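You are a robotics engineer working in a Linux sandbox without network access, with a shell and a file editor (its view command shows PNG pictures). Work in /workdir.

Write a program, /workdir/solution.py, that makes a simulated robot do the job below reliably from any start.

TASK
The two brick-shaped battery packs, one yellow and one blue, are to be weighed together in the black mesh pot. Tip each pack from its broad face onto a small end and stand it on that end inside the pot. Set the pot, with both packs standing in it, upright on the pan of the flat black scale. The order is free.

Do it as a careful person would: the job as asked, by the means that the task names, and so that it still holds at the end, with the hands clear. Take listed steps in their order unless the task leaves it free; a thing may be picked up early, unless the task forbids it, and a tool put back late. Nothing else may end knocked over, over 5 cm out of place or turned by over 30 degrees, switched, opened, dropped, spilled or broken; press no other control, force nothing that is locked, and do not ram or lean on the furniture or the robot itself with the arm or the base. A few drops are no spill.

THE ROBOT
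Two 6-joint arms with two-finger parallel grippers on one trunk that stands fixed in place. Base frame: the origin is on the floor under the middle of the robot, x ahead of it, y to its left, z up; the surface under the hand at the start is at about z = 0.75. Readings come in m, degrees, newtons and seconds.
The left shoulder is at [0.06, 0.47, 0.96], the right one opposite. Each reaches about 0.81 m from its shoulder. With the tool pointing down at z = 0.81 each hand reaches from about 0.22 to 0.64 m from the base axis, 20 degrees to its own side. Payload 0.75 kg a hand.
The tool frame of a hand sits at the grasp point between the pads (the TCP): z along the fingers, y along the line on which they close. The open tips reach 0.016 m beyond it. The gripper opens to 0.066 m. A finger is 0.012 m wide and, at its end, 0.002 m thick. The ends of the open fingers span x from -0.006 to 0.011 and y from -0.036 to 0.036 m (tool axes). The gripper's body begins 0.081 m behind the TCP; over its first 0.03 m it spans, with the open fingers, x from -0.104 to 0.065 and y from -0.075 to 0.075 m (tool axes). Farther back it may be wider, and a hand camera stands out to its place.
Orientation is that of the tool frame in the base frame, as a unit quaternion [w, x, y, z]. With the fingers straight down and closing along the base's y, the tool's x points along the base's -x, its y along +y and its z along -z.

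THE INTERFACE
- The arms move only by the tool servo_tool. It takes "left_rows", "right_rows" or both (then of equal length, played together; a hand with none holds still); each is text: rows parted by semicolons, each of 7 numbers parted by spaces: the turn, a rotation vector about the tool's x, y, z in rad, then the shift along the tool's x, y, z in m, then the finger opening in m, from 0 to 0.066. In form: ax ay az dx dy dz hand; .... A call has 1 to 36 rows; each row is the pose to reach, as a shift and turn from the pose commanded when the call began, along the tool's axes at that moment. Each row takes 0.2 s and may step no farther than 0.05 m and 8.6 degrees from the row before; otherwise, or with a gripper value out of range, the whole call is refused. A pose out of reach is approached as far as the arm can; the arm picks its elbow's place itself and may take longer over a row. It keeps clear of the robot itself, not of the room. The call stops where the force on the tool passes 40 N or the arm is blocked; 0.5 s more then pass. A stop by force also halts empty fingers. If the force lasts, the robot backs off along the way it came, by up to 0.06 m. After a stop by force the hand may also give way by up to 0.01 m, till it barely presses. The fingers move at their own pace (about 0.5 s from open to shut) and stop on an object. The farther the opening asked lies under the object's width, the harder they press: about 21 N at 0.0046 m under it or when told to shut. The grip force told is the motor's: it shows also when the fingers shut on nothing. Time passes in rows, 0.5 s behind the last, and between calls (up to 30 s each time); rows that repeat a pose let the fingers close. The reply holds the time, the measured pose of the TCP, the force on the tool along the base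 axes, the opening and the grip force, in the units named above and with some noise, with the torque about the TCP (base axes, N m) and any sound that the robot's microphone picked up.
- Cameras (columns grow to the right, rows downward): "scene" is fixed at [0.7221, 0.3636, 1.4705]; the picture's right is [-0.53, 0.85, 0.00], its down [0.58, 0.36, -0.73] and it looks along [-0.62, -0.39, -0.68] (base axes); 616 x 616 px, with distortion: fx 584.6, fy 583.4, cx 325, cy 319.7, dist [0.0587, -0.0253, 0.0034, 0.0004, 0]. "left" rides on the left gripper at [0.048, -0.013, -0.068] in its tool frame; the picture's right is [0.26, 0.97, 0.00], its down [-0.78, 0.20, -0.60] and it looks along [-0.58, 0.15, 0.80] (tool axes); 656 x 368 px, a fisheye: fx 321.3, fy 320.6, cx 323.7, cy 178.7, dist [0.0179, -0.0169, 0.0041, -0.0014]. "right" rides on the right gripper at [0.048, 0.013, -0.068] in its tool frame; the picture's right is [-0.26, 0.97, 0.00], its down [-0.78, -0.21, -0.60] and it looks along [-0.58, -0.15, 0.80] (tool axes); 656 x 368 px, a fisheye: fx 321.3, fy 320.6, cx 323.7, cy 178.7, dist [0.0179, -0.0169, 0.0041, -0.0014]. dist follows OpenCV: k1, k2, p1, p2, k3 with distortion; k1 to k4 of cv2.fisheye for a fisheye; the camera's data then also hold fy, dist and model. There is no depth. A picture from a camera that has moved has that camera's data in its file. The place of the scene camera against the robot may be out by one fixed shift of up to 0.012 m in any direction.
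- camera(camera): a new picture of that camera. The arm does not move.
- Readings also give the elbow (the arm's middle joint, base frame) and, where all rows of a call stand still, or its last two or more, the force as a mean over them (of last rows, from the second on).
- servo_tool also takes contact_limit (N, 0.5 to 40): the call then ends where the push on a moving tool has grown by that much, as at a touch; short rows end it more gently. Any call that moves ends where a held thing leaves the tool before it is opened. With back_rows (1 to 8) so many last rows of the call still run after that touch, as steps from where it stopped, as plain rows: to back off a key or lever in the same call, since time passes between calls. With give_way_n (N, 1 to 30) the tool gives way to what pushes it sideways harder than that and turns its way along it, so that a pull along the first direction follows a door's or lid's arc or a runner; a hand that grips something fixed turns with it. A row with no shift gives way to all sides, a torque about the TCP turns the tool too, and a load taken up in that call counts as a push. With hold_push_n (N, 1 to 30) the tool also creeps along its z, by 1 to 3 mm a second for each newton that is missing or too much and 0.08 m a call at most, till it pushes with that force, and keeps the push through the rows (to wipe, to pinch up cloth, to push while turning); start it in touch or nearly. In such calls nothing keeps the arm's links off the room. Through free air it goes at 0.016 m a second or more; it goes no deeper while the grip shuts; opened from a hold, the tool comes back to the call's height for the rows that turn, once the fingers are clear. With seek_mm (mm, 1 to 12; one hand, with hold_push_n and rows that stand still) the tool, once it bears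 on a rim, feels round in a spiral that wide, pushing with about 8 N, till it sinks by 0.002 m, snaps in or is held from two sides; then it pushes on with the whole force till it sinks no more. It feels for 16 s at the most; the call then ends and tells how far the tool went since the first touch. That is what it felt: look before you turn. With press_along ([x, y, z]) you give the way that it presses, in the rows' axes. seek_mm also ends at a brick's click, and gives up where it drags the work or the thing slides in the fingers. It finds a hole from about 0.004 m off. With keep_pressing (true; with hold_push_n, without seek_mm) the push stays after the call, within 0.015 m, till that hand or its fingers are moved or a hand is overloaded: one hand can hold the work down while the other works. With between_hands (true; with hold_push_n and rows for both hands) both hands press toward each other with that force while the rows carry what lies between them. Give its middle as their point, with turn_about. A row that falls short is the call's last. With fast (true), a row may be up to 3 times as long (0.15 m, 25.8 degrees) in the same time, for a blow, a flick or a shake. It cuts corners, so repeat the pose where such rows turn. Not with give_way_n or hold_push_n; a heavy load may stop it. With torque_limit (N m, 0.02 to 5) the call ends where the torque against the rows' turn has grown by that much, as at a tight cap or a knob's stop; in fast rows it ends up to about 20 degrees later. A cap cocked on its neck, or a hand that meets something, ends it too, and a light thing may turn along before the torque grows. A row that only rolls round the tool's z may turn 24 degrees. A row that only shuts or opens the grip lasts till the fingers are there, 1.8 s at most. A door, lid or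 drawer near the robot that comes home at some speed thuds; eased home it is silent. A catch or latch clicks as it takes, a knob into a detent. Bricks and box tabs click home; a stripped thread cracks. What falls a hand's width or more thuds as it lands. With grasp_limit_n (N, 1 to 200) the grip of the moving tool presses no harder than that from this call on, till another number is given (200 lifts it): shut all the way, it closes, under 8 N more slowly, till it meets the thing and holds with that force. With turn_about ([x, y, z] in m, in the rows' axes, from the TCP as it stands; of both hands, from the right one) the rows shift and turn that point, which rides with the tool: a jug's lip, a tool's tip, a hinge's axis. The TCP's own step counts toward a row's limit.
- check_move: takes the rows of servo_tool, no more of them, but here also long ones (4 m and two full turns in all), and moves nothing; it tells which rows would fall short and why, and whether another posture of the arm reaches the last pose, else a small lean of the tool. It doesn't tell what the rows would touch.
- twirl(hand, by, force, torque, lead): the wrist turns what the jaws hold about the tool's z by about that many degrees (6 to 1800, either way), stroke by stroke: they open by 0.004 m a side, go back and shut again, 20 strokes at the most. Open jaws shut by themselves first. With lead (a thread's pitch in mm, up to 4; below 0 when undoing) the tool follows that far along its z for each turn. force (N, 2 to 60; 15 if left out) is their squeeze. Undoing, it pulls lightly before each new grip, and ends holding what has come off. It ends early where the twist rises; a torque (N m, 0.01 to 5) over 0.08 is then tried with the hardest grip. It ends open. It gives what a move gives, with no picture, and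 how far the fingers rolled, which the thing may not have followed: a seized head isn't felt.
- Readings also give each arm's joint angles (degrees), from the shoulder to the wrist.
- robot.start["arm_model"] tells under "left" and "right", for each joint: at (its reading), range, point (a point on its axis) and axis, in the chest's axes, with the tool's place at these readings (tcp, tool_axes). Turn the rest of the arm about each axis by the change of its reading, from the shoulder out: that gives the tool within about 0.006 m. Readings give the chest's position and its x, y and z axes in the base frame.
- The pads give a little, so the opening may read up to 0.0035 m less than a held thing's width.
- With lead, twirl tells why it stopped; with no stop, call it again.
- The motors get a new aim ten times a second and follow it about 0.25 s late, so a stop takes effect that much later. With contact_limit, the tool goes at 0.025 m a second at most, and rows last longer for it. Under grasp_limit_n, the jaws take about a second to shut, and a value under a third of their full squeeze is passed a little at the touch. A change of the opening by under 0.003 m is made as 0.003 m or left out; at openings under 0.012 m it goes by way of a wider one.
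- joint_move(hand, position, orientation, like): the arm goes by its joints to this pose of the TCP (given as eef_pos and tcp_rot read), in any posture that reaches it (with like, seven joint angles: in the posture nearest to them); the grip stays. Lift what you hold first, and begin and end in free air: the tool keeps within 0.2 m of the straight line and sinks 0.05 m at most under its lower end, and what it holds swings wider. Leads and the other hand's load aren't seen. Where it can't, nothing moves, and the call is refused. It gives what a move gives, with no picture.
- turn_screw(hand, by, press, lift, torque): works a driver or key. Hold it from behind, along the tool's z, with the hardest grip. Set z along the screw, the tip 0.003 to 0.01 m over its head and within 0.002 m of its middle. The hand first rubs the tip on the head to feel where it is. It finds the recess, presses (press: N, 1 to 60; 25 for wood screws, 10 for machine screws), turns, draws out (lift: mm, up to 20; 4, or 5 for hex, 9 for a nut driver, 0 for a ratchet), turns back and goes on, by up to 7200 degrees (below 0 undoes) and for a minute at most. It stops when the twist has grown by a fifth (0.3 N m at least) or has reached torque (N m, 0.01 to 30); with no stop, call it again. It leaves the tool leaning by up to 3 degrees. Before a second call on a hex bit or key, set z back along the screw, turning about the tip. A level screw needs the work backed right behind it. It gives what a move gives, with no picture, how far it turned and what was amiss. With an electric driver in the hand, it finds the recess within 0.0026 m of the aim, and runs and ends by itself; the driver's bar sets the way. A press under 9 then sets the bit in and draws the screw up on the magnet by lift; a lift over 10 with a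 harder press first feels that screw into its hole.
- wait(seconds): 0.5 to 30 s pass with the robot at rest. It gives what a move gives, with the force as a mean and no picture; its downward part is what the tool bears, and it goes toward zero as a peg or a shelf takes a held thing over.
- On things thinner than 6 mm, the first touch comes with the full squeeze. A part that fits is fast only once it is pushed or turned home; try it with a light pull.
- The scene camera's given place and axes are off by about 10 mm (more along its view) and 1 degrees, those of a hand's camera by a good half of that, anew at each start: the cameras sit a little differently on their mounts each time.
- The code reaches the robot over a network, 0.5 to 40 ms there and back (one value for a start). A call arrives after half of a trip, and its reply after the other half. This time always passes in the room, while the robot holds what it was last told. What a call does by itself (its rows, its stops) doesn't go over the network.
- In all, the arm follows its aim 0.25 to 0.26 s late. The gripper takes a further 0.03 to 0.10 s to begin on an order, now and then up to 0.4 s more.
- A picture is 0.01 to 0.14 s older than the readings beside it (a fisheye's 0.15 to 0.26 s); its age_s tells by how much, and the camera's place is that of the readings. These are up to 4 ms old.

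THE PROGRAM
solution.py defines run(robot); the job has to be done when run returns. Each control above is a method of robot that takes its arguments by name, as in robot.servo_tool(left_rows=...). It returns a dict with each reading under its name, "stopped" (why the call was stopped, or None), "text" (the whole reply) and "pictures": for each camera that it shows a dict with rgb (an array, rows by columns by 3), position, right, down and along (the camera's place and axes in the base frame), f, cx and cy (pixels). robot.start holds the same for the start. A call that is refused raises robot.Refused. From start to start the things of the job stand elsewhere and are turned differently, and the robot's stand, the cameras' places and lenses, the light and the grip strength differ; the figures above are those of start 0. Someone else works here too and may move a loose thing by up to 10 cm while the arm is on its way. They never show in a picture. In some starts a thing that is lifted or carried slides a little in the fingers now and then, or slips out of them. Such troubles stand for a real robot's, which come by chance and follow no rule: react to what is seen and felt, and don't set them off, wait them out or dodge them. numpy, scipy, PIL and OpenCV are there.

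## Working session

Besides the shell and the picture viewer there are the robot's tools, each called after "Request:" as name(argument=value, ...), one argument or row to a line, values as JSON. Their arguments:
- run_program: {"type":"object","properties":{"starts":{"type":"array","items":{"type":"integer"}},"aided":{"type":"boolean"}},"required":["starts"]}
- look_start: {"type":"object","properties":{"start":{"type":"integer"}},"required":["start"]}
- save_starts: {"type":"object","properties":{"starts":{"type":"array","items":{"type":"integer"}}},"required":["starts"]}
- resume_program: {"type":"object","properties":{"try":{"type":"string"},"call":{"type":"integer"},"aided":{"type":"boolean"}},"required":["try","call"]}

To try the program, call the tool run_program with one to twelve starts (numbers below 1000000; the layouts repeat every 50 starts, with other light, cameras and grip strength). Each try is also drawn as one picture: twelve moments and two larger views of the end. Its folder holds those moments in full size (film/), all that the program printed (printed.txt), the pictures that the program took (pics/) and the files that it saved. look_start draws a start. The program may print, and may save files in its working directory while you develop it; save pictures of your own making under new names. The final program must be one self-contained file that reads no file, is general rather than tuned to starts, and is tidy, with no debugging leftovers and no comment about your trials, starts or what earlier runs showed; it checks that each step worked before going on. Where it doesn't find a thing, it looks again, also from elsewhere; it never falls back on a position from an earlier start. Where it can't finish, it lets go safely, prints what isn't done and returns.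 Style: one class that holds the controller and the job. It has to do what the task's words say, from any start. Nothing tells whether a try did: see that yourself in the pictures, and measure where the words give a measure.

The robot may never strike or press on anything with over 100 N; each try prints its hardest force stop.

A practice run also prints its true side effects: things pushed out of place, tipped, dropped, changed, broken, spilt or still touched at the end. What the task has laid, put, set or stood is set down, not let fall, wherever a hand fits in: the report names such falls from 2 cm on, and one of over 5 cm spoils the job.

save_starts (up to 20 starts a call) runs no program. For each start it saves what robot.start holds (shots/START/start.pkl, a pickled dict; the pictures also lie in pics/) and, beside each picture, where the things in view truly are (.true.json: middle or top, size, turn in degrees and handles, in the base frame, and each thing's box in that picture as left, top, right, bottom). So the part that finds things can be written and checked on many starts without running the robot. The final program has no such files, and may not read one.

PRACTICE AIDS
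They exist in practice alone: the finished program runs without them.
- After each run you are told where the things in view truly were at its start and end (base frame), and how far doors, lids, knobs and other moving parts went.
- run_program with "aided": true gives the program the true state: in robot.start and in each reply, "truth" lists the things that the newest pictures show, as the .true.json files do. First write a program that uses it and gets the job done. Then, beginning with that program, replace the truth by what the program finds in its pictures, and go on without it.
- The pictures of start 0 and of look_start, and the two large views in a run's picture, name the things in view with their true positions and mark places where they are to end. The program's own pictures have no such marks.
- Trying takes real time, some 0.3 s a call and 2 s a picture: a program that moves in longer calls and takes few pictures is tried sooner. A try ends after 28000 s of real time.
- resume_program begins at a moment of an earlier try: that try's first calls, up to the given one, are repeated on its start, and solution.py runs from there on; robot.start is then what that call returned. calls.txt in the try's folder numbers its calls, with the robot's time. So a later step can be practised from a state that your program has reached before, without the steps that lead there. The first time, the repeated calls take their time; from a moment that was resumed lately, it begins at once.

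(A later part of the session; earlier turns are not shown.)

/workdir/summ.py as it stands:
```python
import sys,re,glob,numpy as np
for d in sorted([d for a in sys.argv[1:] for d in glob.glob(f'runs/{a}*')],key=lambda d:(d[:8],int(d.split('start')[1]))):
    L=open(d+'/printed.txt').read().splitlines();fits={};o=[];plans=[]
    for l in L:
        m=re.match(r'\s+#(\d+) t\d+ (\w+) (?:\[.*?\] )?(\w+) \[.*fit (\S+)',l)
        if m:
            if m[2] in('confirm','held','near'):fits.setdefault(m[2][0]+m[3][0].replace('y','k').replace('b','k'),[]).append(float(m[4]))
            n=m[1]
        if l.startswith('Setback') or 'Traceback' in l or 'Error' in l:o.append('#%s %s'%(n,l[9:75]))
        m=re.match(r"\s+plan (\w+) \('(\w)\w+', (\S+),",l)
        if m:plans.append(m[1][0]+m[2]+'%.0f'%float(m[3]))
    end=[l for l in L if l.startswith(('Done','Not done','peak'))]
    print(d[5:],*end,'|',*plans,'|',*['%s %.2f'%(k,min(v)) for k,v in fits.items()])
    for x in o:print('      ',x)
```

Request:
run_program(
  starts=[13,14,15,16,17,18,19,20],
  aided=true,
)

```text
start 13: the program ran to its end; ended at 429 s after 208 calls; force stops 0; side effects: none; picture: runs/018_start13/film.png
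truly, at the start (base frame, m): yellow battery pack middle [0.45, -0.428, 0.76], turned -1.0 degrees; pen pot top [0.358, 0.244, 0.754], turned 161.0 degrees; blue battery pack middle [0.291, 0.343, 0.76], turned 134.0 degrees; pen pot middle [0.358, 0.244, 0.799], turned 161.0 degrees; parts scale pan top [0.368, -0.12, 0.768], turned -90.0 degrees; parts scale middle [0.35, -0.12, 0.759], turned -90.0 degrees; brushless motor middle [0.498, 0.168, 0.762], turned -70.0 degrees; parts scale tare button middle [0.264, -0.175, 0.769], slid to -0.0 (shut 0.0, open 0.002); brushless motor middle [0.512, 0.119, 0.762], turned -25.0 degrees; brushless motor middle [0.549, 0.166, 0.762], turned 60.0 degrees; orange propeller middle [0.523, -0.023, 0.753], turned 13.0 degrees; orange propeller middle [0.505, 0.025, 0.753], turned -62.0 degrees; brushless motor middle [0.531, 0.074, 0.762], turned -170.0 degrees; usb stick middle [0.593, -0.005, 0.754], turned -75.0 degrees; insulating tape middle [0.632, 0.275, 0.759], turned -90.0 degrees; steel parts dish middle [0.638, 0.1, 0.771], turned -90.0 degrees
truly, at the end (base frame, m): yellow battery pack middle [0.385, -0.13, 0.807], turned -139.0 degrees; pen pot top [0.367, -0.12, 0.772], turned 102.0 degrees; blue battery pack middle [0.352, -0.111, 0.807], turned 41.0 degrees; pen pot middle [0.367, -0.12, 0.817], turned 102.0 degrees; parts scale pan top [0.368, -0.12, 0.768], turned -90.0 degrees; vented cover middle [0.369, 0.671, 0.796], turned -90.0 degrees; parts scale tare button middle [0.264, -0.175, 0.769], slid to -0.0 (shut 0.0, open 0.002); parts scale middle [0.35, -0.12, 0.759], turned -90.0 degrees; wireless mouse middle [0.614, 0.357, 0.765], turned -87.0 degrees; brushless motor middle [0.498, 0.168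, 0.762], turned -70.0 degrees; brushless motor middle [0.549, 0.166, 0.762], turned 60.0 degrees
truly, parts that move: parts scale tare button slides from 0 (shut) to 2 (open) mm: -0 at the start, -0 to -0 on the way, -0 at the end; keypad enter key slides from 0 (shut) to 1 (open) mm: -0 at the start, -0 to -0 on the way, -0 at the end; mouse menu button slides from 0 (shut) to 1 (open) mm: -0 at the start, -0 to -0 on the way, -0 at the end; throttle dial turns from 0 (shut) to 180 (open) degrees: 0 at the start, 0 to 0 on the way, 0 at the end; printer door turns from 0 (shut) to 115 (open) degrees: 0 at the start, 0 to 0 on the way, 0 at the end; alcohol spray trigger turns from 0 (shut) to 20 (open) degrees: -0 at the start, -0 to -0 on the way, -0 at the end; keypad point key slides from 0 (shut) to 1 (open) mm: -0 at the start, -0 to -0 on the way, -0 at the end; keypad zero key slides from 0 (shut) to 1 (open) mm: -0 at the start, -0 to -0 on the way, -0 at the end
                                                                                                                                                                                                                                                                                                                                                                                                                                                                                                                                                                                                                                                                                                                                                                                                                                                                                                                                                                                                                                                                                                                                                                                                                                                                                                                                                                                                                                                                 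                                                                                                                                                                                                                                                                                                                                                                                                                                                                                                                                                                                                                                                                                                                                                                                                                                                                                                                                                                                                                                                                                                                                 .

start 14: the program ran to its end; ended at 985 s after 542 calls; force stops 0; side effects: none; picture: runs/018_start14/film.png
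truly, at the start (base frame, m): yellow battery pack middle [0.298, -0.255, 0.76], turned 57.0 degrees; pen pot top [0.456, 0.163, 0.754], turned 89.0 degrees; blue battery pack middle [0.276, 0.231, 0.76], turned -160.0 degrees; pen pot middle [0.456, 0.163, 0.799], turned 89.0 degrees; parts scale pan top [0.418, -0.07, 0.768], turned -90.0 degrees; parts scale tare button middle [0.314, -0.125, 0.769], slid to -0.0 (shut 0.0, open 0.002); parts scale middle [0.4, -0.07, 0.759], turned -90.0 degrees; brushless motor middle [0.549, 0.218, 0.762], turned -70.0 degrees; brushless motor middle [0.562, 0.169, 0.762], turned -25.0 degrees; brushless motor middle [0.599, 0.216, 0.762], turned 60.0 degrees; brushless motor middle [0.581, 0.124, 0.762], turned -170.0 degrees; orange propeller middle [0.555, 0.075, 0.753], turned -62.0 degrees; orange propeller middle [0.573, 0.027, 0.753], turned 13.0 degrees; steel parts dish middle [0.688, 0.15, 0.771], turned -90.0 degrees; insulating tape middle [0.682, 0.325, 0.759], turned -90.0 degrees; wireless mouse middle [0.664, 0.407, 0.765], turned -87.0 degrees
truly, at the end (base frame, m): yellow battery pack middle [0.298, -0.255, 0.76], turned 57.0 degrees; pen pot top [0.418, -0.071, 0.772], turned 66.0 degrees; blue battery pack middle [0.351, 0.244, 0.76], turned -121.0 degrees; pen pot middle [0.418, -0.071, 0.817], turned 66.0 degrees; parts scale pan top [0.418, -0.07, 0.768], turned -90.0 degrees; parts scale tare button middle [0.314, -0.125, 0.769], slid to -0.0 (shut 0.0, open 0.002); brushless motor middle [0.549, 0.218, 0.762], turned -70.0 degrees; brushless motor middle [0.562, 0.169, 0.762], turned -25.0 degrees
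truly, parts that move: parts scale tare button slides from 0 (shut) to 2 (open) mm: -0 at the start, -0 to -0 on the way, -0 at the end; printer door turns from 0 (shut) to 115 (open) degrees: 0 at the start, 0 to 0 on the way, 0 at the end; throttle dial turns from 0 (shut) to 180 (open) degrees: 0 at the start, 0 to 0 on the way, 0 at the end; keypad enter key slides from 0 (shut) to 1 (open) mm: -0 at the start, -0 to -0 on the way, -0 at the end; keypad point key slides from 0 (shut) to 1 (open) mm: -0 at the start, -0 to -0 on the way, -0 at the end; keypad zero key slides from 0 (shut) to 1 (open) mm: -0 at the start, -0 to -0 on the way, -0 at the end; right arrow key slides from 0 (shut) to 1 (open) mm: -0 at the start, -0 to -0 on the way, -0 at the end; mouse menu button slides from 0 (shut) to 1 (open) mm: -0 at the start, -0 to -0 on the way, -0 at the end
                                                                                                                                                                                                                                                                                                                                                                                                                                                                                                                                                                                                                                                                                                                                                                                                                                                                                                                                                                                                                                                                                                                                                                                                                                                                                                                                                                                                                                                                                                                                                                              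                                                                                                                                                                                                                                                                                                                                                                                                                                                                                                                                                                                                                                                                                                                                                                                                                                                                                                                                                                                                                    .

start 15: the program ran to its end; ended at 406 s after 205 calls; force stops 0; side effects: none; picture: runs/018_start15/film.png
truly, at the start (base frame, m): yellow battery pack middle [0.394, -0.377, 0.76], turned -175.0 degrees; pen pot top [0.353, 0.079, 0.754], turned 153.0 degrees; blue battery pack middle [0.225, 0.242, 0.76], turned -140.0 degrees; pen pot middle [0.353, 0.079, 0.799], turned 153.0 degrees; parts scale pan top [0.368, -0.12, 0.768], turned -90.0 degrees; brushless motor middle [0.499, 0.168, 0.762], turned -70.0 degrees; parts scale middle [0.35, -0.12, 0.759], turned -90.0 degrees; parts scale tare button middle [0.264, -0.175, 0.769], slid to -0.0 (shut 0.0, open 0.002); brushless motor middle [0.512, 0.119, 0.762], turned -25.0 degrees; brushless motor middle [0.549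, 0.166, 0.762], turned 60.0 degrees; brushless motor middle [0.531, 0.074, 0.762], turned -170.0 degrees; orange propeller middle [0.505, 0.025, 0.753], turned -62.0 degrees; orange propeller middle [0.523, -0.023, 0.753], turned 13.0 degrees; steel parts dish middle [0.638, 0.1, 0.771], turned -90.0 degrees; usb stick middle [0.593, -0.005, 0.754], turned -75.0 degrees; insulating tape middle [0.632, 0.275, 0.759], turned -90.0 degrees
truly, at the end (base frame, m): yellow battery pack middle [0.383, -0.125, 0.807], turned 46.0 degrees; pen pot top [0.369, -0.117, 0.772], turned 125.0 degrees; blue battery pack middle [0.355, -0.105, 0.807], turned 46.0 degrees; pen pot middle [0.369, -0.117, 0.817], turned 125.0 degrees; parts scale pan top [0.368, -0.12, 0.768], turned -90.0 degrees; drone frame middle [0.365, 0.687, 0.78], turned -90.0 degrees; parts scale tare button middle [0.264, -0.175, 0.769], slid to -0.0 (shut 0.0, open 0.002); parts scale middle [0.35, -0.12, 0.759], turned -90.0 degrees; brushless motor middle [0.499, 0.168, 0.762], turned -70.0 degrees; brushless motor middle [0.549, 0.166, 0.762], turned 60.0 degrees
truly, parts that move: parts scale tare button slides from 0 (shut) to 2 (open) mm: -0 at the start, -0 to -0 on the way, -0 at the end; keypad enter key slides from 0 (shut) to 1 (open) mm: -0 at the start, -0 to -0 on the way, -0 at the end; mouse menu button slides from 0 (shut) to 1 (open) mm: -0 at the start, -0 to -0 on the way, -0 at the end; throttle dial turns from 0 (shut) to 180 (open) degrees: 0 at the start, 0 to 0 on the way, 0 at the end; printer door turns from 0 (shut) to 115 (open) degrees: 0 at the start, 0 to 0 on the way, 0 at the end; alcohol spray trigger turns from 0 (shut) to 20 (open) degrees: -0 at the start, -0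 to -0 on the way, -0 at the end; keypad six key slides from 0 (shut) to 1 (open) mm: -0 at the start, -0 to -0 on the way, -0 at the end; keypad point key slides from 0 (shut) to 1 (open) mm: -0 at the start, -0 to -0 on the way, -0 at the end
                                                                                                                                                                                                                                                                                                                                                                                                                                                                                                                                                                                                                                                                                                                                                                                                                                                                                                                                                                                                                                                                                                                                                                                                                                                                                                                                                                                                                                                                                                                                                                                                                                                                                                                                                                                                                                                                                                                                                                                                                                                                                                                                                                                                                                           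                                                                                                                                                                                                                                                                                                                                                       .

start 16: the program ran to its end; ended at 652 s after 294 calls; force stops 0; side effects: pen pot tipped; picture: runs/018_start16/film.png
truly, at the start (base frame, m): yellow battery pack middle [0.284, -0.32, 0.76], turned 112.0 degrees; pen pot top [0.241, 0.132, 0.754], turned -177.0 degrees; blue battery pack middle [0.443, 0.266, 0.76], turned 132.0 degrees; pen pot middle [0.241, 0.132, 0.799], turned -177.0 degrees; parts scale pan top [0.368, -0.12, 0.768], turned -90.0 degrees; parts scale tare button middle [0.264, -0.175, 0.769], slid to -0.0 (shut 0.0, open 0.002); parts scale middle [0.35, -0.12, 0.759], turned -90.0 degrees; brushless motor middle [0.499, 0.168, 0.762], turned -70.0 degrees; brushless motor middle [0.512, 0.119, 0.762], turned -25.0 degrees; orange propeller middle [0.505, 0.025, 0.753], turned -62.0 degrees; brushless motor middle [0.531, 0.074, 0.762], turned -170.0 degrees; brushless motor middle [0.549, 0.166, 0.762], turned 60.0 degrees; orange propeller middle [0.523, -0.023, 0.753], turned 13.0 degrees; usb stick middle [0.593, -0.005, 0.754], turned -75.0 degrees; steel parts dish middle [0.638, 0.1, 0.771], turned -90.0 degrees; insulating tape middle [0.632, 0.275, 0.759], turned -90.0 degrees
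truly, at the end (base frame, m): yellow battery pack middle [0.284, -0.32, 0.76], turned 112.0 degrees; pen pot top [0.32, -0.167, 0.808], turned -173.0 degrees; blue battery pack middle [0.302, 0.019, 0.785], turned 61.0 degrees; pen pot middle [0.314, -0.122, 0.808], turned -173.0 degrees; parts scale pan top [0.368, -0.12, 0.768], turned -90.0 degrees; vented cover middle [0.369, 0.67, 0.796], turned -90.0 degrees; drone frame middle [0.365, 0.687, 0.78], turned -90.0 degrees; parts scale tare button middle [0.264, -0.175, 0.769], slid to -0.0 (shut 0.0, open 0.002); keypad zero key middle [0.573, 0.447, 0.755], slid to -0.0 (shut 0.0, open 0.001); right arrow key middle [0.572, 0.481, 0.755], slid to -0.0 (shut 0.0, open 0.001); keypad point key middle [0.574, 0.419, 0.755], slid to -0.0 (shut 0.0, open 0.001); down arrow key middle [0.571, 0.5, 0.755], slid to -0.0 (shut 0.0, open 0.001); left arrow key middle [0.571, 0.518, 0.755], slid to -0.0 (shut 0.0, open 0.001); keypad enter key middle [0.584, 0.401, 0.756], slid to -0.0 (shut 0.0, open 0.001); right control key middle [0.569, 0.548, 0.755], slid to -0.0 (shut 0.0, open 0.001); keypad one key middle [0.591, 0.457, 0.756], slid to -0.0 (shut 0.0, open 0.001)
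truly, parts that move: parts scale tare button slides from 0 (shut) to 2 (open) mm: -0 at the start, -0 to -0 on the way, -0 at the end; mouse menu button slides from 0 (shut) to 1 (open) mm: -0 at the start, -0 to -0 on the way, -0 at the end; keypad enter key slides from 0 (shut) to 1 (open) mm: -0 at the start, -0 to -0 on the way, -0 at the end; throttle dial turns from 0 (shut) to 180 (open) degrees: 0 at the start, 0 to 0 on the way, 0 at the end; printer door turns from 0 (shut) to 115 (open) degrees: 0 at the start, 0 to 0 on the way, 0 at the end; keypad point key slides from 0 (shut) to 1 (open) mm: -0 at the start, -0 to -0 on the way, -0 at the end; keypad zero key slides from 0 (shut) to 1 (open) mm: -0 at the start, -0 to -0 on the way, -0 at the end; right arrow key slides from 0 (shut) to 1 (open) mm: -0 at the start, -0 to -0 on the way, -0 at the end
                                                                                                                                                                                                                                                                                                                                                                                                                                                                                                                                                                                                                                                                                                                                                                                                                                                                                                                                                                                                                                                                                                                                                                                                                                                                                                                                                                                                                                                                                                                                                                              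                                                                                                                                                                                                                                                                                                                                                                                                                                                                                                                                                                                                                                                                                                                                                                                                                                                                                                                                                                                                                    .

start 17: the program ran to its end; ended at 375 s after 182 calls; force stops 0; side effects: none; picture: runs/018_start17/film.png
truly, at the start (base frame, m): yellow battery pack middle [0.431, -0.356, 0.76], turned 16.0 degrees; pen pot top [0.329, 0.022, 0.754], turned -88.0 degrees; blue battery pack middle [0.417, 0.13, 0.76], turned -10.0 degrees; pen pot middle [0.329, 0.022, 0.799], turned -88.0 degrees; parts scale pan top [0.368, -0.12, 0.768], turned -90.0 degrees; parts scale tare button middle [0.264, -0.175, 0.769], slid to -0.0 (shut 0.0, open 0.002); parts scale middle [0.35, -0.12, 0.759], turned -90.0 degrees; brushless motor middle [0.512, 0.119, 0.762], turned -25.0 degrees; orange propeller middle [0.505, 0.025, 0.753], turned -62.0 degrees; brushless motor middle [0.499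, 0.168, 0.762], turned -70.0 degrees; brushless motor middle [0.531, 0.074, 0.762], turned -170.0 degrees; orange propeller middle [0.523, -0.023, 0.753], turned 13.0 degrees; brushless motor middle [0.549, 0.166, 0.762], turned 60.0 degrees; usb stick middle [0.593, -0.005, 0.754], turned -75.0 degrees; steel parts dish middle [0.638, 0.1, 0.771], turned -90.0 degrees; throttle dial middle [0.682, -0.226, 0.787], turned to 0.0 degrees (shut 0.0, open 180.0)
truly, at the end (base frame, m): yellow battery pack middle [0.387, -0.129, 0.807], turned 13.0 degrees; pen pot top [0.369, -0.119, 0.772], turned -106.0 degrees; blue battery pack middle [0.354, -0.107, 0.807], turned -168.0 degrees; pen pot middle [0.369, -0.119, 0.817], turned -106.0 degrees; parts scale pan top [0.368, -0.12, 0.768], turned -90.0 degrees; parts scale tare button middle [0.264, -0.175, 0.769], slid to -0.0 (shut 0.0, open 0.002); parts scale middle [0.35, -0.12, 0.759], turned -90.0 degrees; brushless motor middle [0.499, 0.168, 0.762], turned -70.0 degrees
truly, parts that move: parts scale tare button slides from 0 (shut) to 2 (open) mm: -0 at the start, -0 to -0 on the way, -0 at the end; throttle dial turns from 0 (shut) to 180 (open) degrees: 0 at the start, 0 to 0 on the way, 0 at the end; mouse menu button slides from 0 (shut) to 1 (open) mm: -0 at the start, -0 to -0 on the way, -0 at the end; keypad enter key slides from 0 (shut) to 1 (open) mm: -0 at the start, -0 to -0 on the way, -0 at the end; printer door turns from 0 (shut) to 115 (open) degrees: 0 at the start, 0 to 0 on the way, 0 at the end; alcohol spray trigger turns from 0 (shut) to 20 (open) degrees: -0 at the start, -0 to -0 on the way, -0 at the end; keypad point key slides from 0 (shut) to 1 (open) mm: -0 at the start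, -0 to -0 on the way, -0 at the end; keypad zero key slides from 0 (shut) to 1 (open) mm: -0 at the start, -0 to -0 on the way, -0 at the end
                                                                                                                                                                                                                                                                                                                                                                                                                                                                                                                                                                                                                                                                                                                                                                                                                                                                                                                                                                                                                                                                                                                                                                                                                                                                                                                                                                                                                                                                                                                                                                                                                                                                                                                                                                                                                                                                                                                                                                                                                                                                                                                                                                                                                                                                                                                                                 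                                                                                                                                                                                                                                                 .

start 18: the program ran to its end; ended at 381 s after 187 calls; force stops 0; side effects: none; picture: runs/018_start18/film.png
truly, at the start (base frame, m): yellow battery pack middle [0.446, -0.349, 0.76], turned 5.0 degrees; pen pot top [0.387, 0.085, 0.754], turned 141.0 degrees; blue battery pack middle [0.29, 0.329, 0.76], turned 148.0 degrees; pen pot middle [0.387, 0.085, 0.799], turned 141.0 degrees; parts scale pan top [0.418, -0.12, 0.768], turned -90.0 degrees; parts scale tare button middle [0.314, -0.175, 0.769], slid to -0.0 (shut 0.0, open 0.002); parts scale middle [0.4, -0.12, 0.759], turned -90.0 degrees; brushless motor middle [0.549, 0.168, 0.762], turned -70.0 degrees; brushless motor middle [0.562, 0.119, 0.762], turned -25.0 degrees; orange propeller middle [0.555, 0.025, 0.753], turned -62.0 degrees; brushless motor middle [0.581, 0.074, 0.762], turned -170.0 degrees; brushless motor middle [0.599, 0.166, 0.762], turned 60.0 degrees; orange propeller middle [0.573, -0.023, 0.753], turned 13.0 degrees; usb stick middle [0.643, -0.005, 0.754], turned -75.0 degrees; throttle dial middle [0.732, -0.226, 0.787], turned to 0.0 degrees (shut 0.0, open 180.0); steel parts dish middle [0.688, 0.1, 0.771], turned -90.0 degrees
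truly, at the end (base frame, m): yellow battery pack middle [0.411, -0.103, 0.807], turned -145.0 degrees; pen pot top [0.422, -0.118, 0.772], turned 108.0 degrees; blue battery pack middle [0.436, -0.131, 0.807], turned 35.0 degrees; pen pot middle [0.422, -0.118, 0.817], turned 108.0 degrees; parts scale pan top [0.418, -0.12, 0.768], turned -90.0 degrees; vented cover middle [0.419, 0.67, 0.796], turned -90.0 degrees; drone frame middle [0.415, 0.687, 0.78], turned -90.0 degrees; parts scale tare button middle [0.314, -0.175, 0.769], slid to -0.0 (shut 0.0, open 0.002); parts scale middle [0.4, -0.12, 0.759], turned -90.0 degrees; brushless motor middle [0.549, 0.168, 0.762], turned -70.0 degrees
truly, parts that move: parts scale tare button slides from 0 (shut) to 2 (open) mm: -0 at the start, -0 to -0 on the way, -0 at the end; throttle dial turns from 0 (shut) to 180 (open) degrees: 0 at the start, 0 to 0 on the way, 0 at the end; keypad enter key slides from 0 (shut) to 1 (open) mm: -0 at the start, -0 to -0 on the way, -0 at the end; keypad point key slides from 0 (shut) to 1 (open) mm: -0 at the start, -0 to -0 on the way, -0 at the end; printer door turns from 0 (shut) to 115 (open) degrees: 0 at the start, 0 to 0 on the way, 0 at the end; keypad zero key slides from 0 (shut) to 1 (open) mm: -0 at the start, -0 to -0 on the way, -0 at the end; right arrow key slides from 0 (shut) to 1 (open) mm: -0 at the start, -0 to -0 on the way, -0 at the end; down arrow key slides from 0 (shut) to 1 (open) mm: -0 at the start, -0 to -0 on the way, -0 at the end
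                                                                                                                                                                                                                                                                                                                                                                                                                                                                                                                                                                                                                                                                                                                                                                                                                                                                                                                                                                                                                                                                                                                                                                                                                                                                                                                                                                                                                                                                                                                                                                                                                                                                                                                                                                                                                                                                                                                                                                                                                                                                                                                                                                                                                                                                                                                                                                                                                                                                                                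                                                                                                  .

start 19: the program ran to its end; ended at 386 s after 188 calls; force stops 0; side effects: none; picture: runs/018_start19/film.png
truly, at the start (base frame, m): yellow battery pack middle [0.308, -0.375, 0.76], turned 158.0 degrees; pen pot top [0.256, 0.133, 0.754], turned -53.0 degrees; blue battery pack middle [0.271, 0.263, 0.76], turned 95.0 degrees; pen pot middle [0.256, 0.133, 0.799], turned -53.0 degrees; parts scale pan top [0.368, -0.07, 0.768], turned -90.0 degrees; parts scale middle [0.35, -0.07, 0.759], turned -90.0 degrees; parts scale tare button middle [0.264, -0.125, 0.769], slid to -0.0 (shut 0.0, open 0.002); brushless motor middle [0.498, 0.218, 0.762], turned -70.0 degrees; brushless motor middle [0.512, 0.169, 0.762], turned -25.0 degrees; brushless motor middle [0.549, 0.216, 0.762], turned 60.0 degrees; brushless motor middle [0.531, 0.124, 0.762], turned -170.0 degrees; orange propeller middle [0.505, 0.075, 0.753], turned -62.0 degrees; orange propeller middle [0.523, 0.027, 0.753], turned 13.0 degrees; steel parts dish middle [0.638, 0.15, 0.771], turned -90.0 degrees; usb stick middle [0.593, 0.045, 0.754], turned -75.0 degrees; insulating tape middle [0.632, 0.325, 0.759], turned -90.0 degrees
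truly, at the end (base frame, m): yellow battery pack middle [0.384, -0.074, 0.807], turned -110.0 degrees; pen pot top [0.369, -0.066, 0.772], turned -43.0 degrees; blue battery pack middle [0.355, -0.057, 0.807], turned -110.0 degrees; pen pot middle [0.369, -0.066, 0.817], turned -43.0 degrees; parts scale pan top [0.368, -0.07, 0.768], turned -90.0 degrees; parts scale tare button middle [0.264, -0.125, 0.769], slid to -0.0 (shut 0.0, open 0.002); brushless motor middle [0.498, 0.218, 0.762], turned -70.0 degrees; brushless motor middle [0.512, 0.169, 0.762], turned -25.0 degrees; brushless motor middle [0.549, 0.216, 0.762], turned 60.0 degrees; parts scale middle [0.35, -0.07, 0.759], turned -90.0 degrees; pliers middle [0.583, -0.677, 0.758], turned -22.0 degrees; printer door middle [0.695, -0.572, 0.915], turned to 0.0 degrees (shut 0.0, open 115.0)
truly, parts that move: parts scale tare button slides from 0 (shut) to 2 (open) mm: -0 at the start, -0 to -0 on the way, -0 at the end; mouse menu button slides from 0 (shut) to 1 (open) mm: -0 at the start, -0 to -0 on the way, -0 at the end; printer door turns from 0 (shut) to 115 (open) degrees: 0 at the start, 0 to 0 on the way, 0 at the end; throttle dial turns from 0 (shut) to 180 (open) degrees: 0 at the start, 0 to 0 on the way, 0 at the end; alcohol spray trigger turns from 0 (shut) to 20 (open) degrees: -0 at the start, -0 to -0 on the way, -0 at the end; charger start button slides from 0 (shut) to 2 (open) mm: -0 at the start, -0 to -0 on the way, -0 at the end; keypad enter key slides from 0 (shut) to 1 (open) mm: -0 at the start, -0 to -0 on the way, -0 at the end; keypad point key slides from 0 (shut) to 1 (open) mm: -0 at the start, -0 to -0 on the way, -0 at the end
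                                                                                                                                                                                                                                                                                                                                                                                                                                                                                                                                                                                                                                                                                                                                                                                                                                                                                                                                                                                                                                                                                                                                                                                                                                                                                                                                                                                                                                                                                                                                                                                                                                                                                                                                                                                                                                                                                                                                                                                                                                                                                                                                                                                                                                                                                                                                                                                                                                                                                                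                                                                                                  .

start 20: the program ran to its end; ended at 402 s after 198 calls; force stops 0; side effects: none; picture: runs/018_start20/film.png
truly, at the start (base frame, m): yellow battery pack middle [0.276, -0.34, 0.76], turned 72.0 degrees; pen pot top [0.387, 0.014, 0.754], turned 178.0 degrees; blue battery pack middle [0.399, 0.139, 0.76], turned -132.0 degrees; pen pot middle [0.387, 0.014, 0.799], turned 178.0 degrees; parts scale pan top [0.368, -0.17, 0.768], turned -90.0 degrees; parts scale middle [0.35, -0.17, 0.759], turned -90.0 degrees; parts scale tare button middle [0.264, -0.225, 0.769], slid to -0.0 (shut 0.0, open 0.002); orange propeller middle [0.523, -0.073, 0.753], turned 13.0 degrees; orange propeller middle [0.505, -0.025, 0.753], turned -62.0 degrees; usb stick middle [0.593, -0.055, 0.754], turned -75.0 degrees; brushless motor middle [0.531, 0.024, 0.762], turned -170.0 degrees; brushless motor middle [0.499, 0.118, 0.762], turned -70.0 degrees; brushless motor middle [0.512, 0.069, 0.762], turned -25.0 degrees; throttle dial middle [0.682, -0.276, 0.787], turned to 0.0 degrees (shut 0.0, open 180.0); brushless motor middle [0.549, 0.116, 0.762], turned 60.0 degrees; alcohol spray trigger middle [0.754, -0.065, 0.93], turned to -0.0 degrees (shut 0.0, open 20.0)
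truly, at the end (base frame, m): yellow battery pack middle [0.382, -0.179, 0.807], turned 100.0 degrees; pen pot top [0.369, -0.168, 0.772], turned 164.0 degrees; blue battery pack middle [0.356, -0.157, 0.807], turned -80.0 degrees; pen pot middle [0.369, -0.168, 0.817], turned 164.0 degrees; parts scale pan top [0.368, -0.17, 0.768], turned -90.0 degrees; parts scale tare button middle [0.264, -0.225, 0.769], slid to -0.0 (shut 0.0, open 0.002); parts scale middle [0.35, -0.17, 0.759], turned -90.0 degrees; brushless motor middle [0.499, 0.118, 0.762], turned -70.0 degrees
truly, parts that move: parts scale tare button slides from 0 (shut) to 2 (open) mm: -0 at the start, -0 to -0 on the way, -0 at the end; throttle dial turns from 0 (shut) to 180 (open) degrees: 0 at the start, 0 to 0 on the way, 0 at the end; alcohol spray trigger turns from 0 (shut) to 20 (open) degrees: -0 at the start, -0 to -0 on the way, -0 at the end; keypad enter key slides from 0 (shut) to 1 (open) mm: -0 at the start, -0 to -0 on the way, -0 at the end; keypad point key slides from 0 (shut) to 1 (open) mm: -0 at the start, -0 to -0 on the way, -0 at the end; keypad zero key slides from 0 (shut) to 1 (open) mm: -0 at the start, -0 to -0 on the way, -0 at the end; mouse menu button slides from 0 (shut) to 1 (open) mm: -0 at the start, -0 to -0 on the way, -0 at the end; mouse main button slides from 0 (shut) to 1 (open) mm: -0 at the start, -0 to -0 on the way, -0 at the end
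                                                                                                                                                                                                                                                                                                                                                                                                                                                                                                                                                                                                                                                                                                                                                                                                                                                                                                                                                                                                                                                                                                                                                                                                                                                                                                                                                                                                                                                                                                                                                                                                                                                                                                                                                                                                                                                                                                                                                                                                                                                                                                                                                                                                                                                                                                                                                                                                                                                                                                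                                                                                                  .
```

```bash
cd /workdir; python summ.py 018 | cut -c1-260; grep -v '^   home' runs/018_start16/printed.txt | sed -n '11,48p' | cut -c1-125
```

```text
018_start13 Done. peak MB 362 | pl2 pr0 pr1 bl2 br0 yr1 yr1 | cp 0.64 np 0.27 hp 0.57 cs 0.46 ck 0.51 nk 0.68 hk 0.58
       #106 the pot has been moved
018_start14 Not done: blue, yellow peak MB 365 | pl4 pr1 bl4 bl0 bl4 bl0 bl4 bl0 bl4 bl0 bl4 bl0 bl4 bl0 bl4 bl0 bl4 bl0 bl4 bl0 bl4 bl0 bl4 bl0 bl4 bl0 bl4 bl0 bl4 bl0 bl4 bl0 bl4 bl0 bl4 bl0 bl4 bl0 bl4 bl0 bl4 bl0 bl4 bl0 bl4 bl0 bl4 bl0 bl4 bl0 bl4 bl0 bl4
       #253 stopped in row 5 (left hand): the held thing left the tool; the co
       #283 stopped in row 6 (left hand): the held thing left the tool; the co
       #358 stopped in row 6 (left hand): the held thing left the tool; the co
018_start15 Done. peak MB 356 | pr2 bl2 bl1 br1 yr1 yr0 yr0 | cp 0.67 np 0.59 hp 0.57 cs 0.44 ck 0.22 nk 0.70 hk 0.53
       #106 the blue has been moved
       #167 stopped in row 6 (right hand): the held thing left the tool; the c
018_start16 Not done: pot, blue, yellow peak MB 380 | pr2 bl2 br0 pl4 pl4 pl4 pl4 pl4 pl4 pl4 pl4 | cp 0.22 np 0.67 hp 0.59 cs 0.40 ck 0.73 nk 0.68 hk 0.65
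       #131 the pot isn't where it was
       #237 the pot isn't where it was
       #245 the pot isn't where it was
       #253 the pot isn't where it was
       #261 the pot isn't where it was
       #269 the pot isn't where it was
       #277 the pot isn't where it was
       #285 the pot isn't where it was
       #293 the pot isn't where it was
018_start17 Done. peak MB 357 | pr0 bl3 br0 yr1 yr0 | cp 0.62 np 0.69 hp 0.62 cs 0.56 ck 0.58 nk 0.67 hk 0.57
018_start18 Done. peak MB 381 | pr2 bl2 br0 yr1 yr0 | cp 0.66 np 0.58 hp 0.55 cs 0.40 ck 0.58 nk 0.65 hk 0.63
018_start19 Done. peak MB 358 | pr2 bl3 br2 yr1 yr0 | cp 0.63 np 0.67 hp 0.67 cs 0.68 ck 0.52 nk 0.65 hk 0.61
018_start20 Done. peak MB 358 | pr1 bl1 br0 yr3 yr1 yr0 | cp 0.67 np 0.70 hp 0.67 cs 0.64 ck 0.59 nk 0.66 hk 0.57
   plan pot ('right', 1.75, array([ 0.37, -0.12,  0.77]), 340, 20)
  #86 t171 confirm pot [239 130 752] up 2 fit 0.75 err [-1.2 -2.   2.2] tilt 0
  #88 t174 near pot [239 129 751] up 2 fit 0.67 err [-1.2 -2.1  1.8] tilt 0
   gripped 0.0036
      TRUE 92 pen [ 365 -120  842] moved [ 124 -252   43] tilt 1
  #92 t184 nominal pot [ 366 -119  794] up 2 fit 0.00 err [1.7 0.1 1.2] tilt 1
   slide pot [ 1.47 -1.59 -1.33] [ 2.79 -1.49  0.08] 0.59 [0.45]
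  #92 t184 held pot [ 365 -124  793] up 2 fit 0.59 err [ 0.3 -2.4  0.2] tilt 1
   set 0.002 [-0.35 -0.91 -0.92] 0.0036
      TRUE 99 pen [ 366 -118  817] moved [  1   2 -25] tilt 0
  #99 t197 confirm pot [ 363 -119  768] up 2 fit 0.74 err [-2.2 -1.7  0.3] tilt 0
  #99 t197 confirm scale [ 347 -121  768] up 2 fit 0.40 err [-2.2 -1.3  0.9] tilt 0
      TRUE 101 pen [314 -91 817] moved [-52  27   0] tilt 0
  #101 t201 confirm scale [ 347 -121  766] up 2 fit 0.69 err [-3.  -1.2 -1.3] tilt 0
   plan blue ('left', 2.15, array([0.3 , 0.02, 0.75]), 240, 68)
  #104 t211 confirm blue [443 263 759] up 2 fit 0.76 err [ 0.4 -2.7 -0.2] tilt 0
  #106 t214 near blue [442 264 758] up 2 fit 0.74 err [-0.1 -1.9 -1.4] tilt 0
   gripped 0.025
      TRUE 112 blue [302  22 813] moved [-141 -244   53] tilt 90
  #112 t226 nominal blue [300  18 811] up 0 fit 0.00 err [-1.9 -3.5 -1.2] tilt 90
   slide blue [-0.02 -0.25 -1.15] [-0.54 -0.93  0.84] 0.67 [0.48]
  #112 t226 held blue [300  19 812] up 0 fit 0.67 err [-1.5 -2.8 -0.8] tilt 90
   set 0.002 [0.05 0.05 1.66] 0.025
   set 0.005 [-0.9   1.3   1.69] 0.025
      TRUE 120 blue [301  20 785] moved [ -1  -2 -28] tilt 90
  #120 t242 confirm blue [300  18 784] up 0 fit 0.73 err [-0.8 -1.4 -0.2] tilt 90
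   plan blue ('right', 0.33, array([ 0.38, -0.13,  0.77]), 139, -14)
  #123 t258 confirm blue [299  19 782] up 0 fit 0.79 err [-2.  -0.6 -2.8] tilt 90
  #125 t260 near blue [300  18 786] up 0 fit 0.68 err [-0.7 -1.3  1.1] tilt 90
   gripped 0.019
      TRUE 131 blue [ 316 -171  922] moved [  15 -191  137] tilt 89
      TRUE 131 pen [ 315 -109  817] moved [  1 -18   0] tilt 0
  #131 t272 nominal blue [ 314 -174  922] up 0 fit 0.00 err [-1.8 -3.3  0.5] tilt 89
   slide blue [-1.02 -0.99  1.78] [0.65 0.43 1.31] 0.65 [0.61]
  #131 t272 held blue [ 314 -173  920] up 0 fit 0.65 err [-1.1 -2.  -1.4] tilt 89
  #131 t272 confirm pot [ 376 -128  766] up 2 fit 0.27 err [ 61.  -19.9  -1.1] tilt 0
Setback: the pot isn't where it was
   set 0.002 [-0.24 -0.45  2.63] 0.019
```

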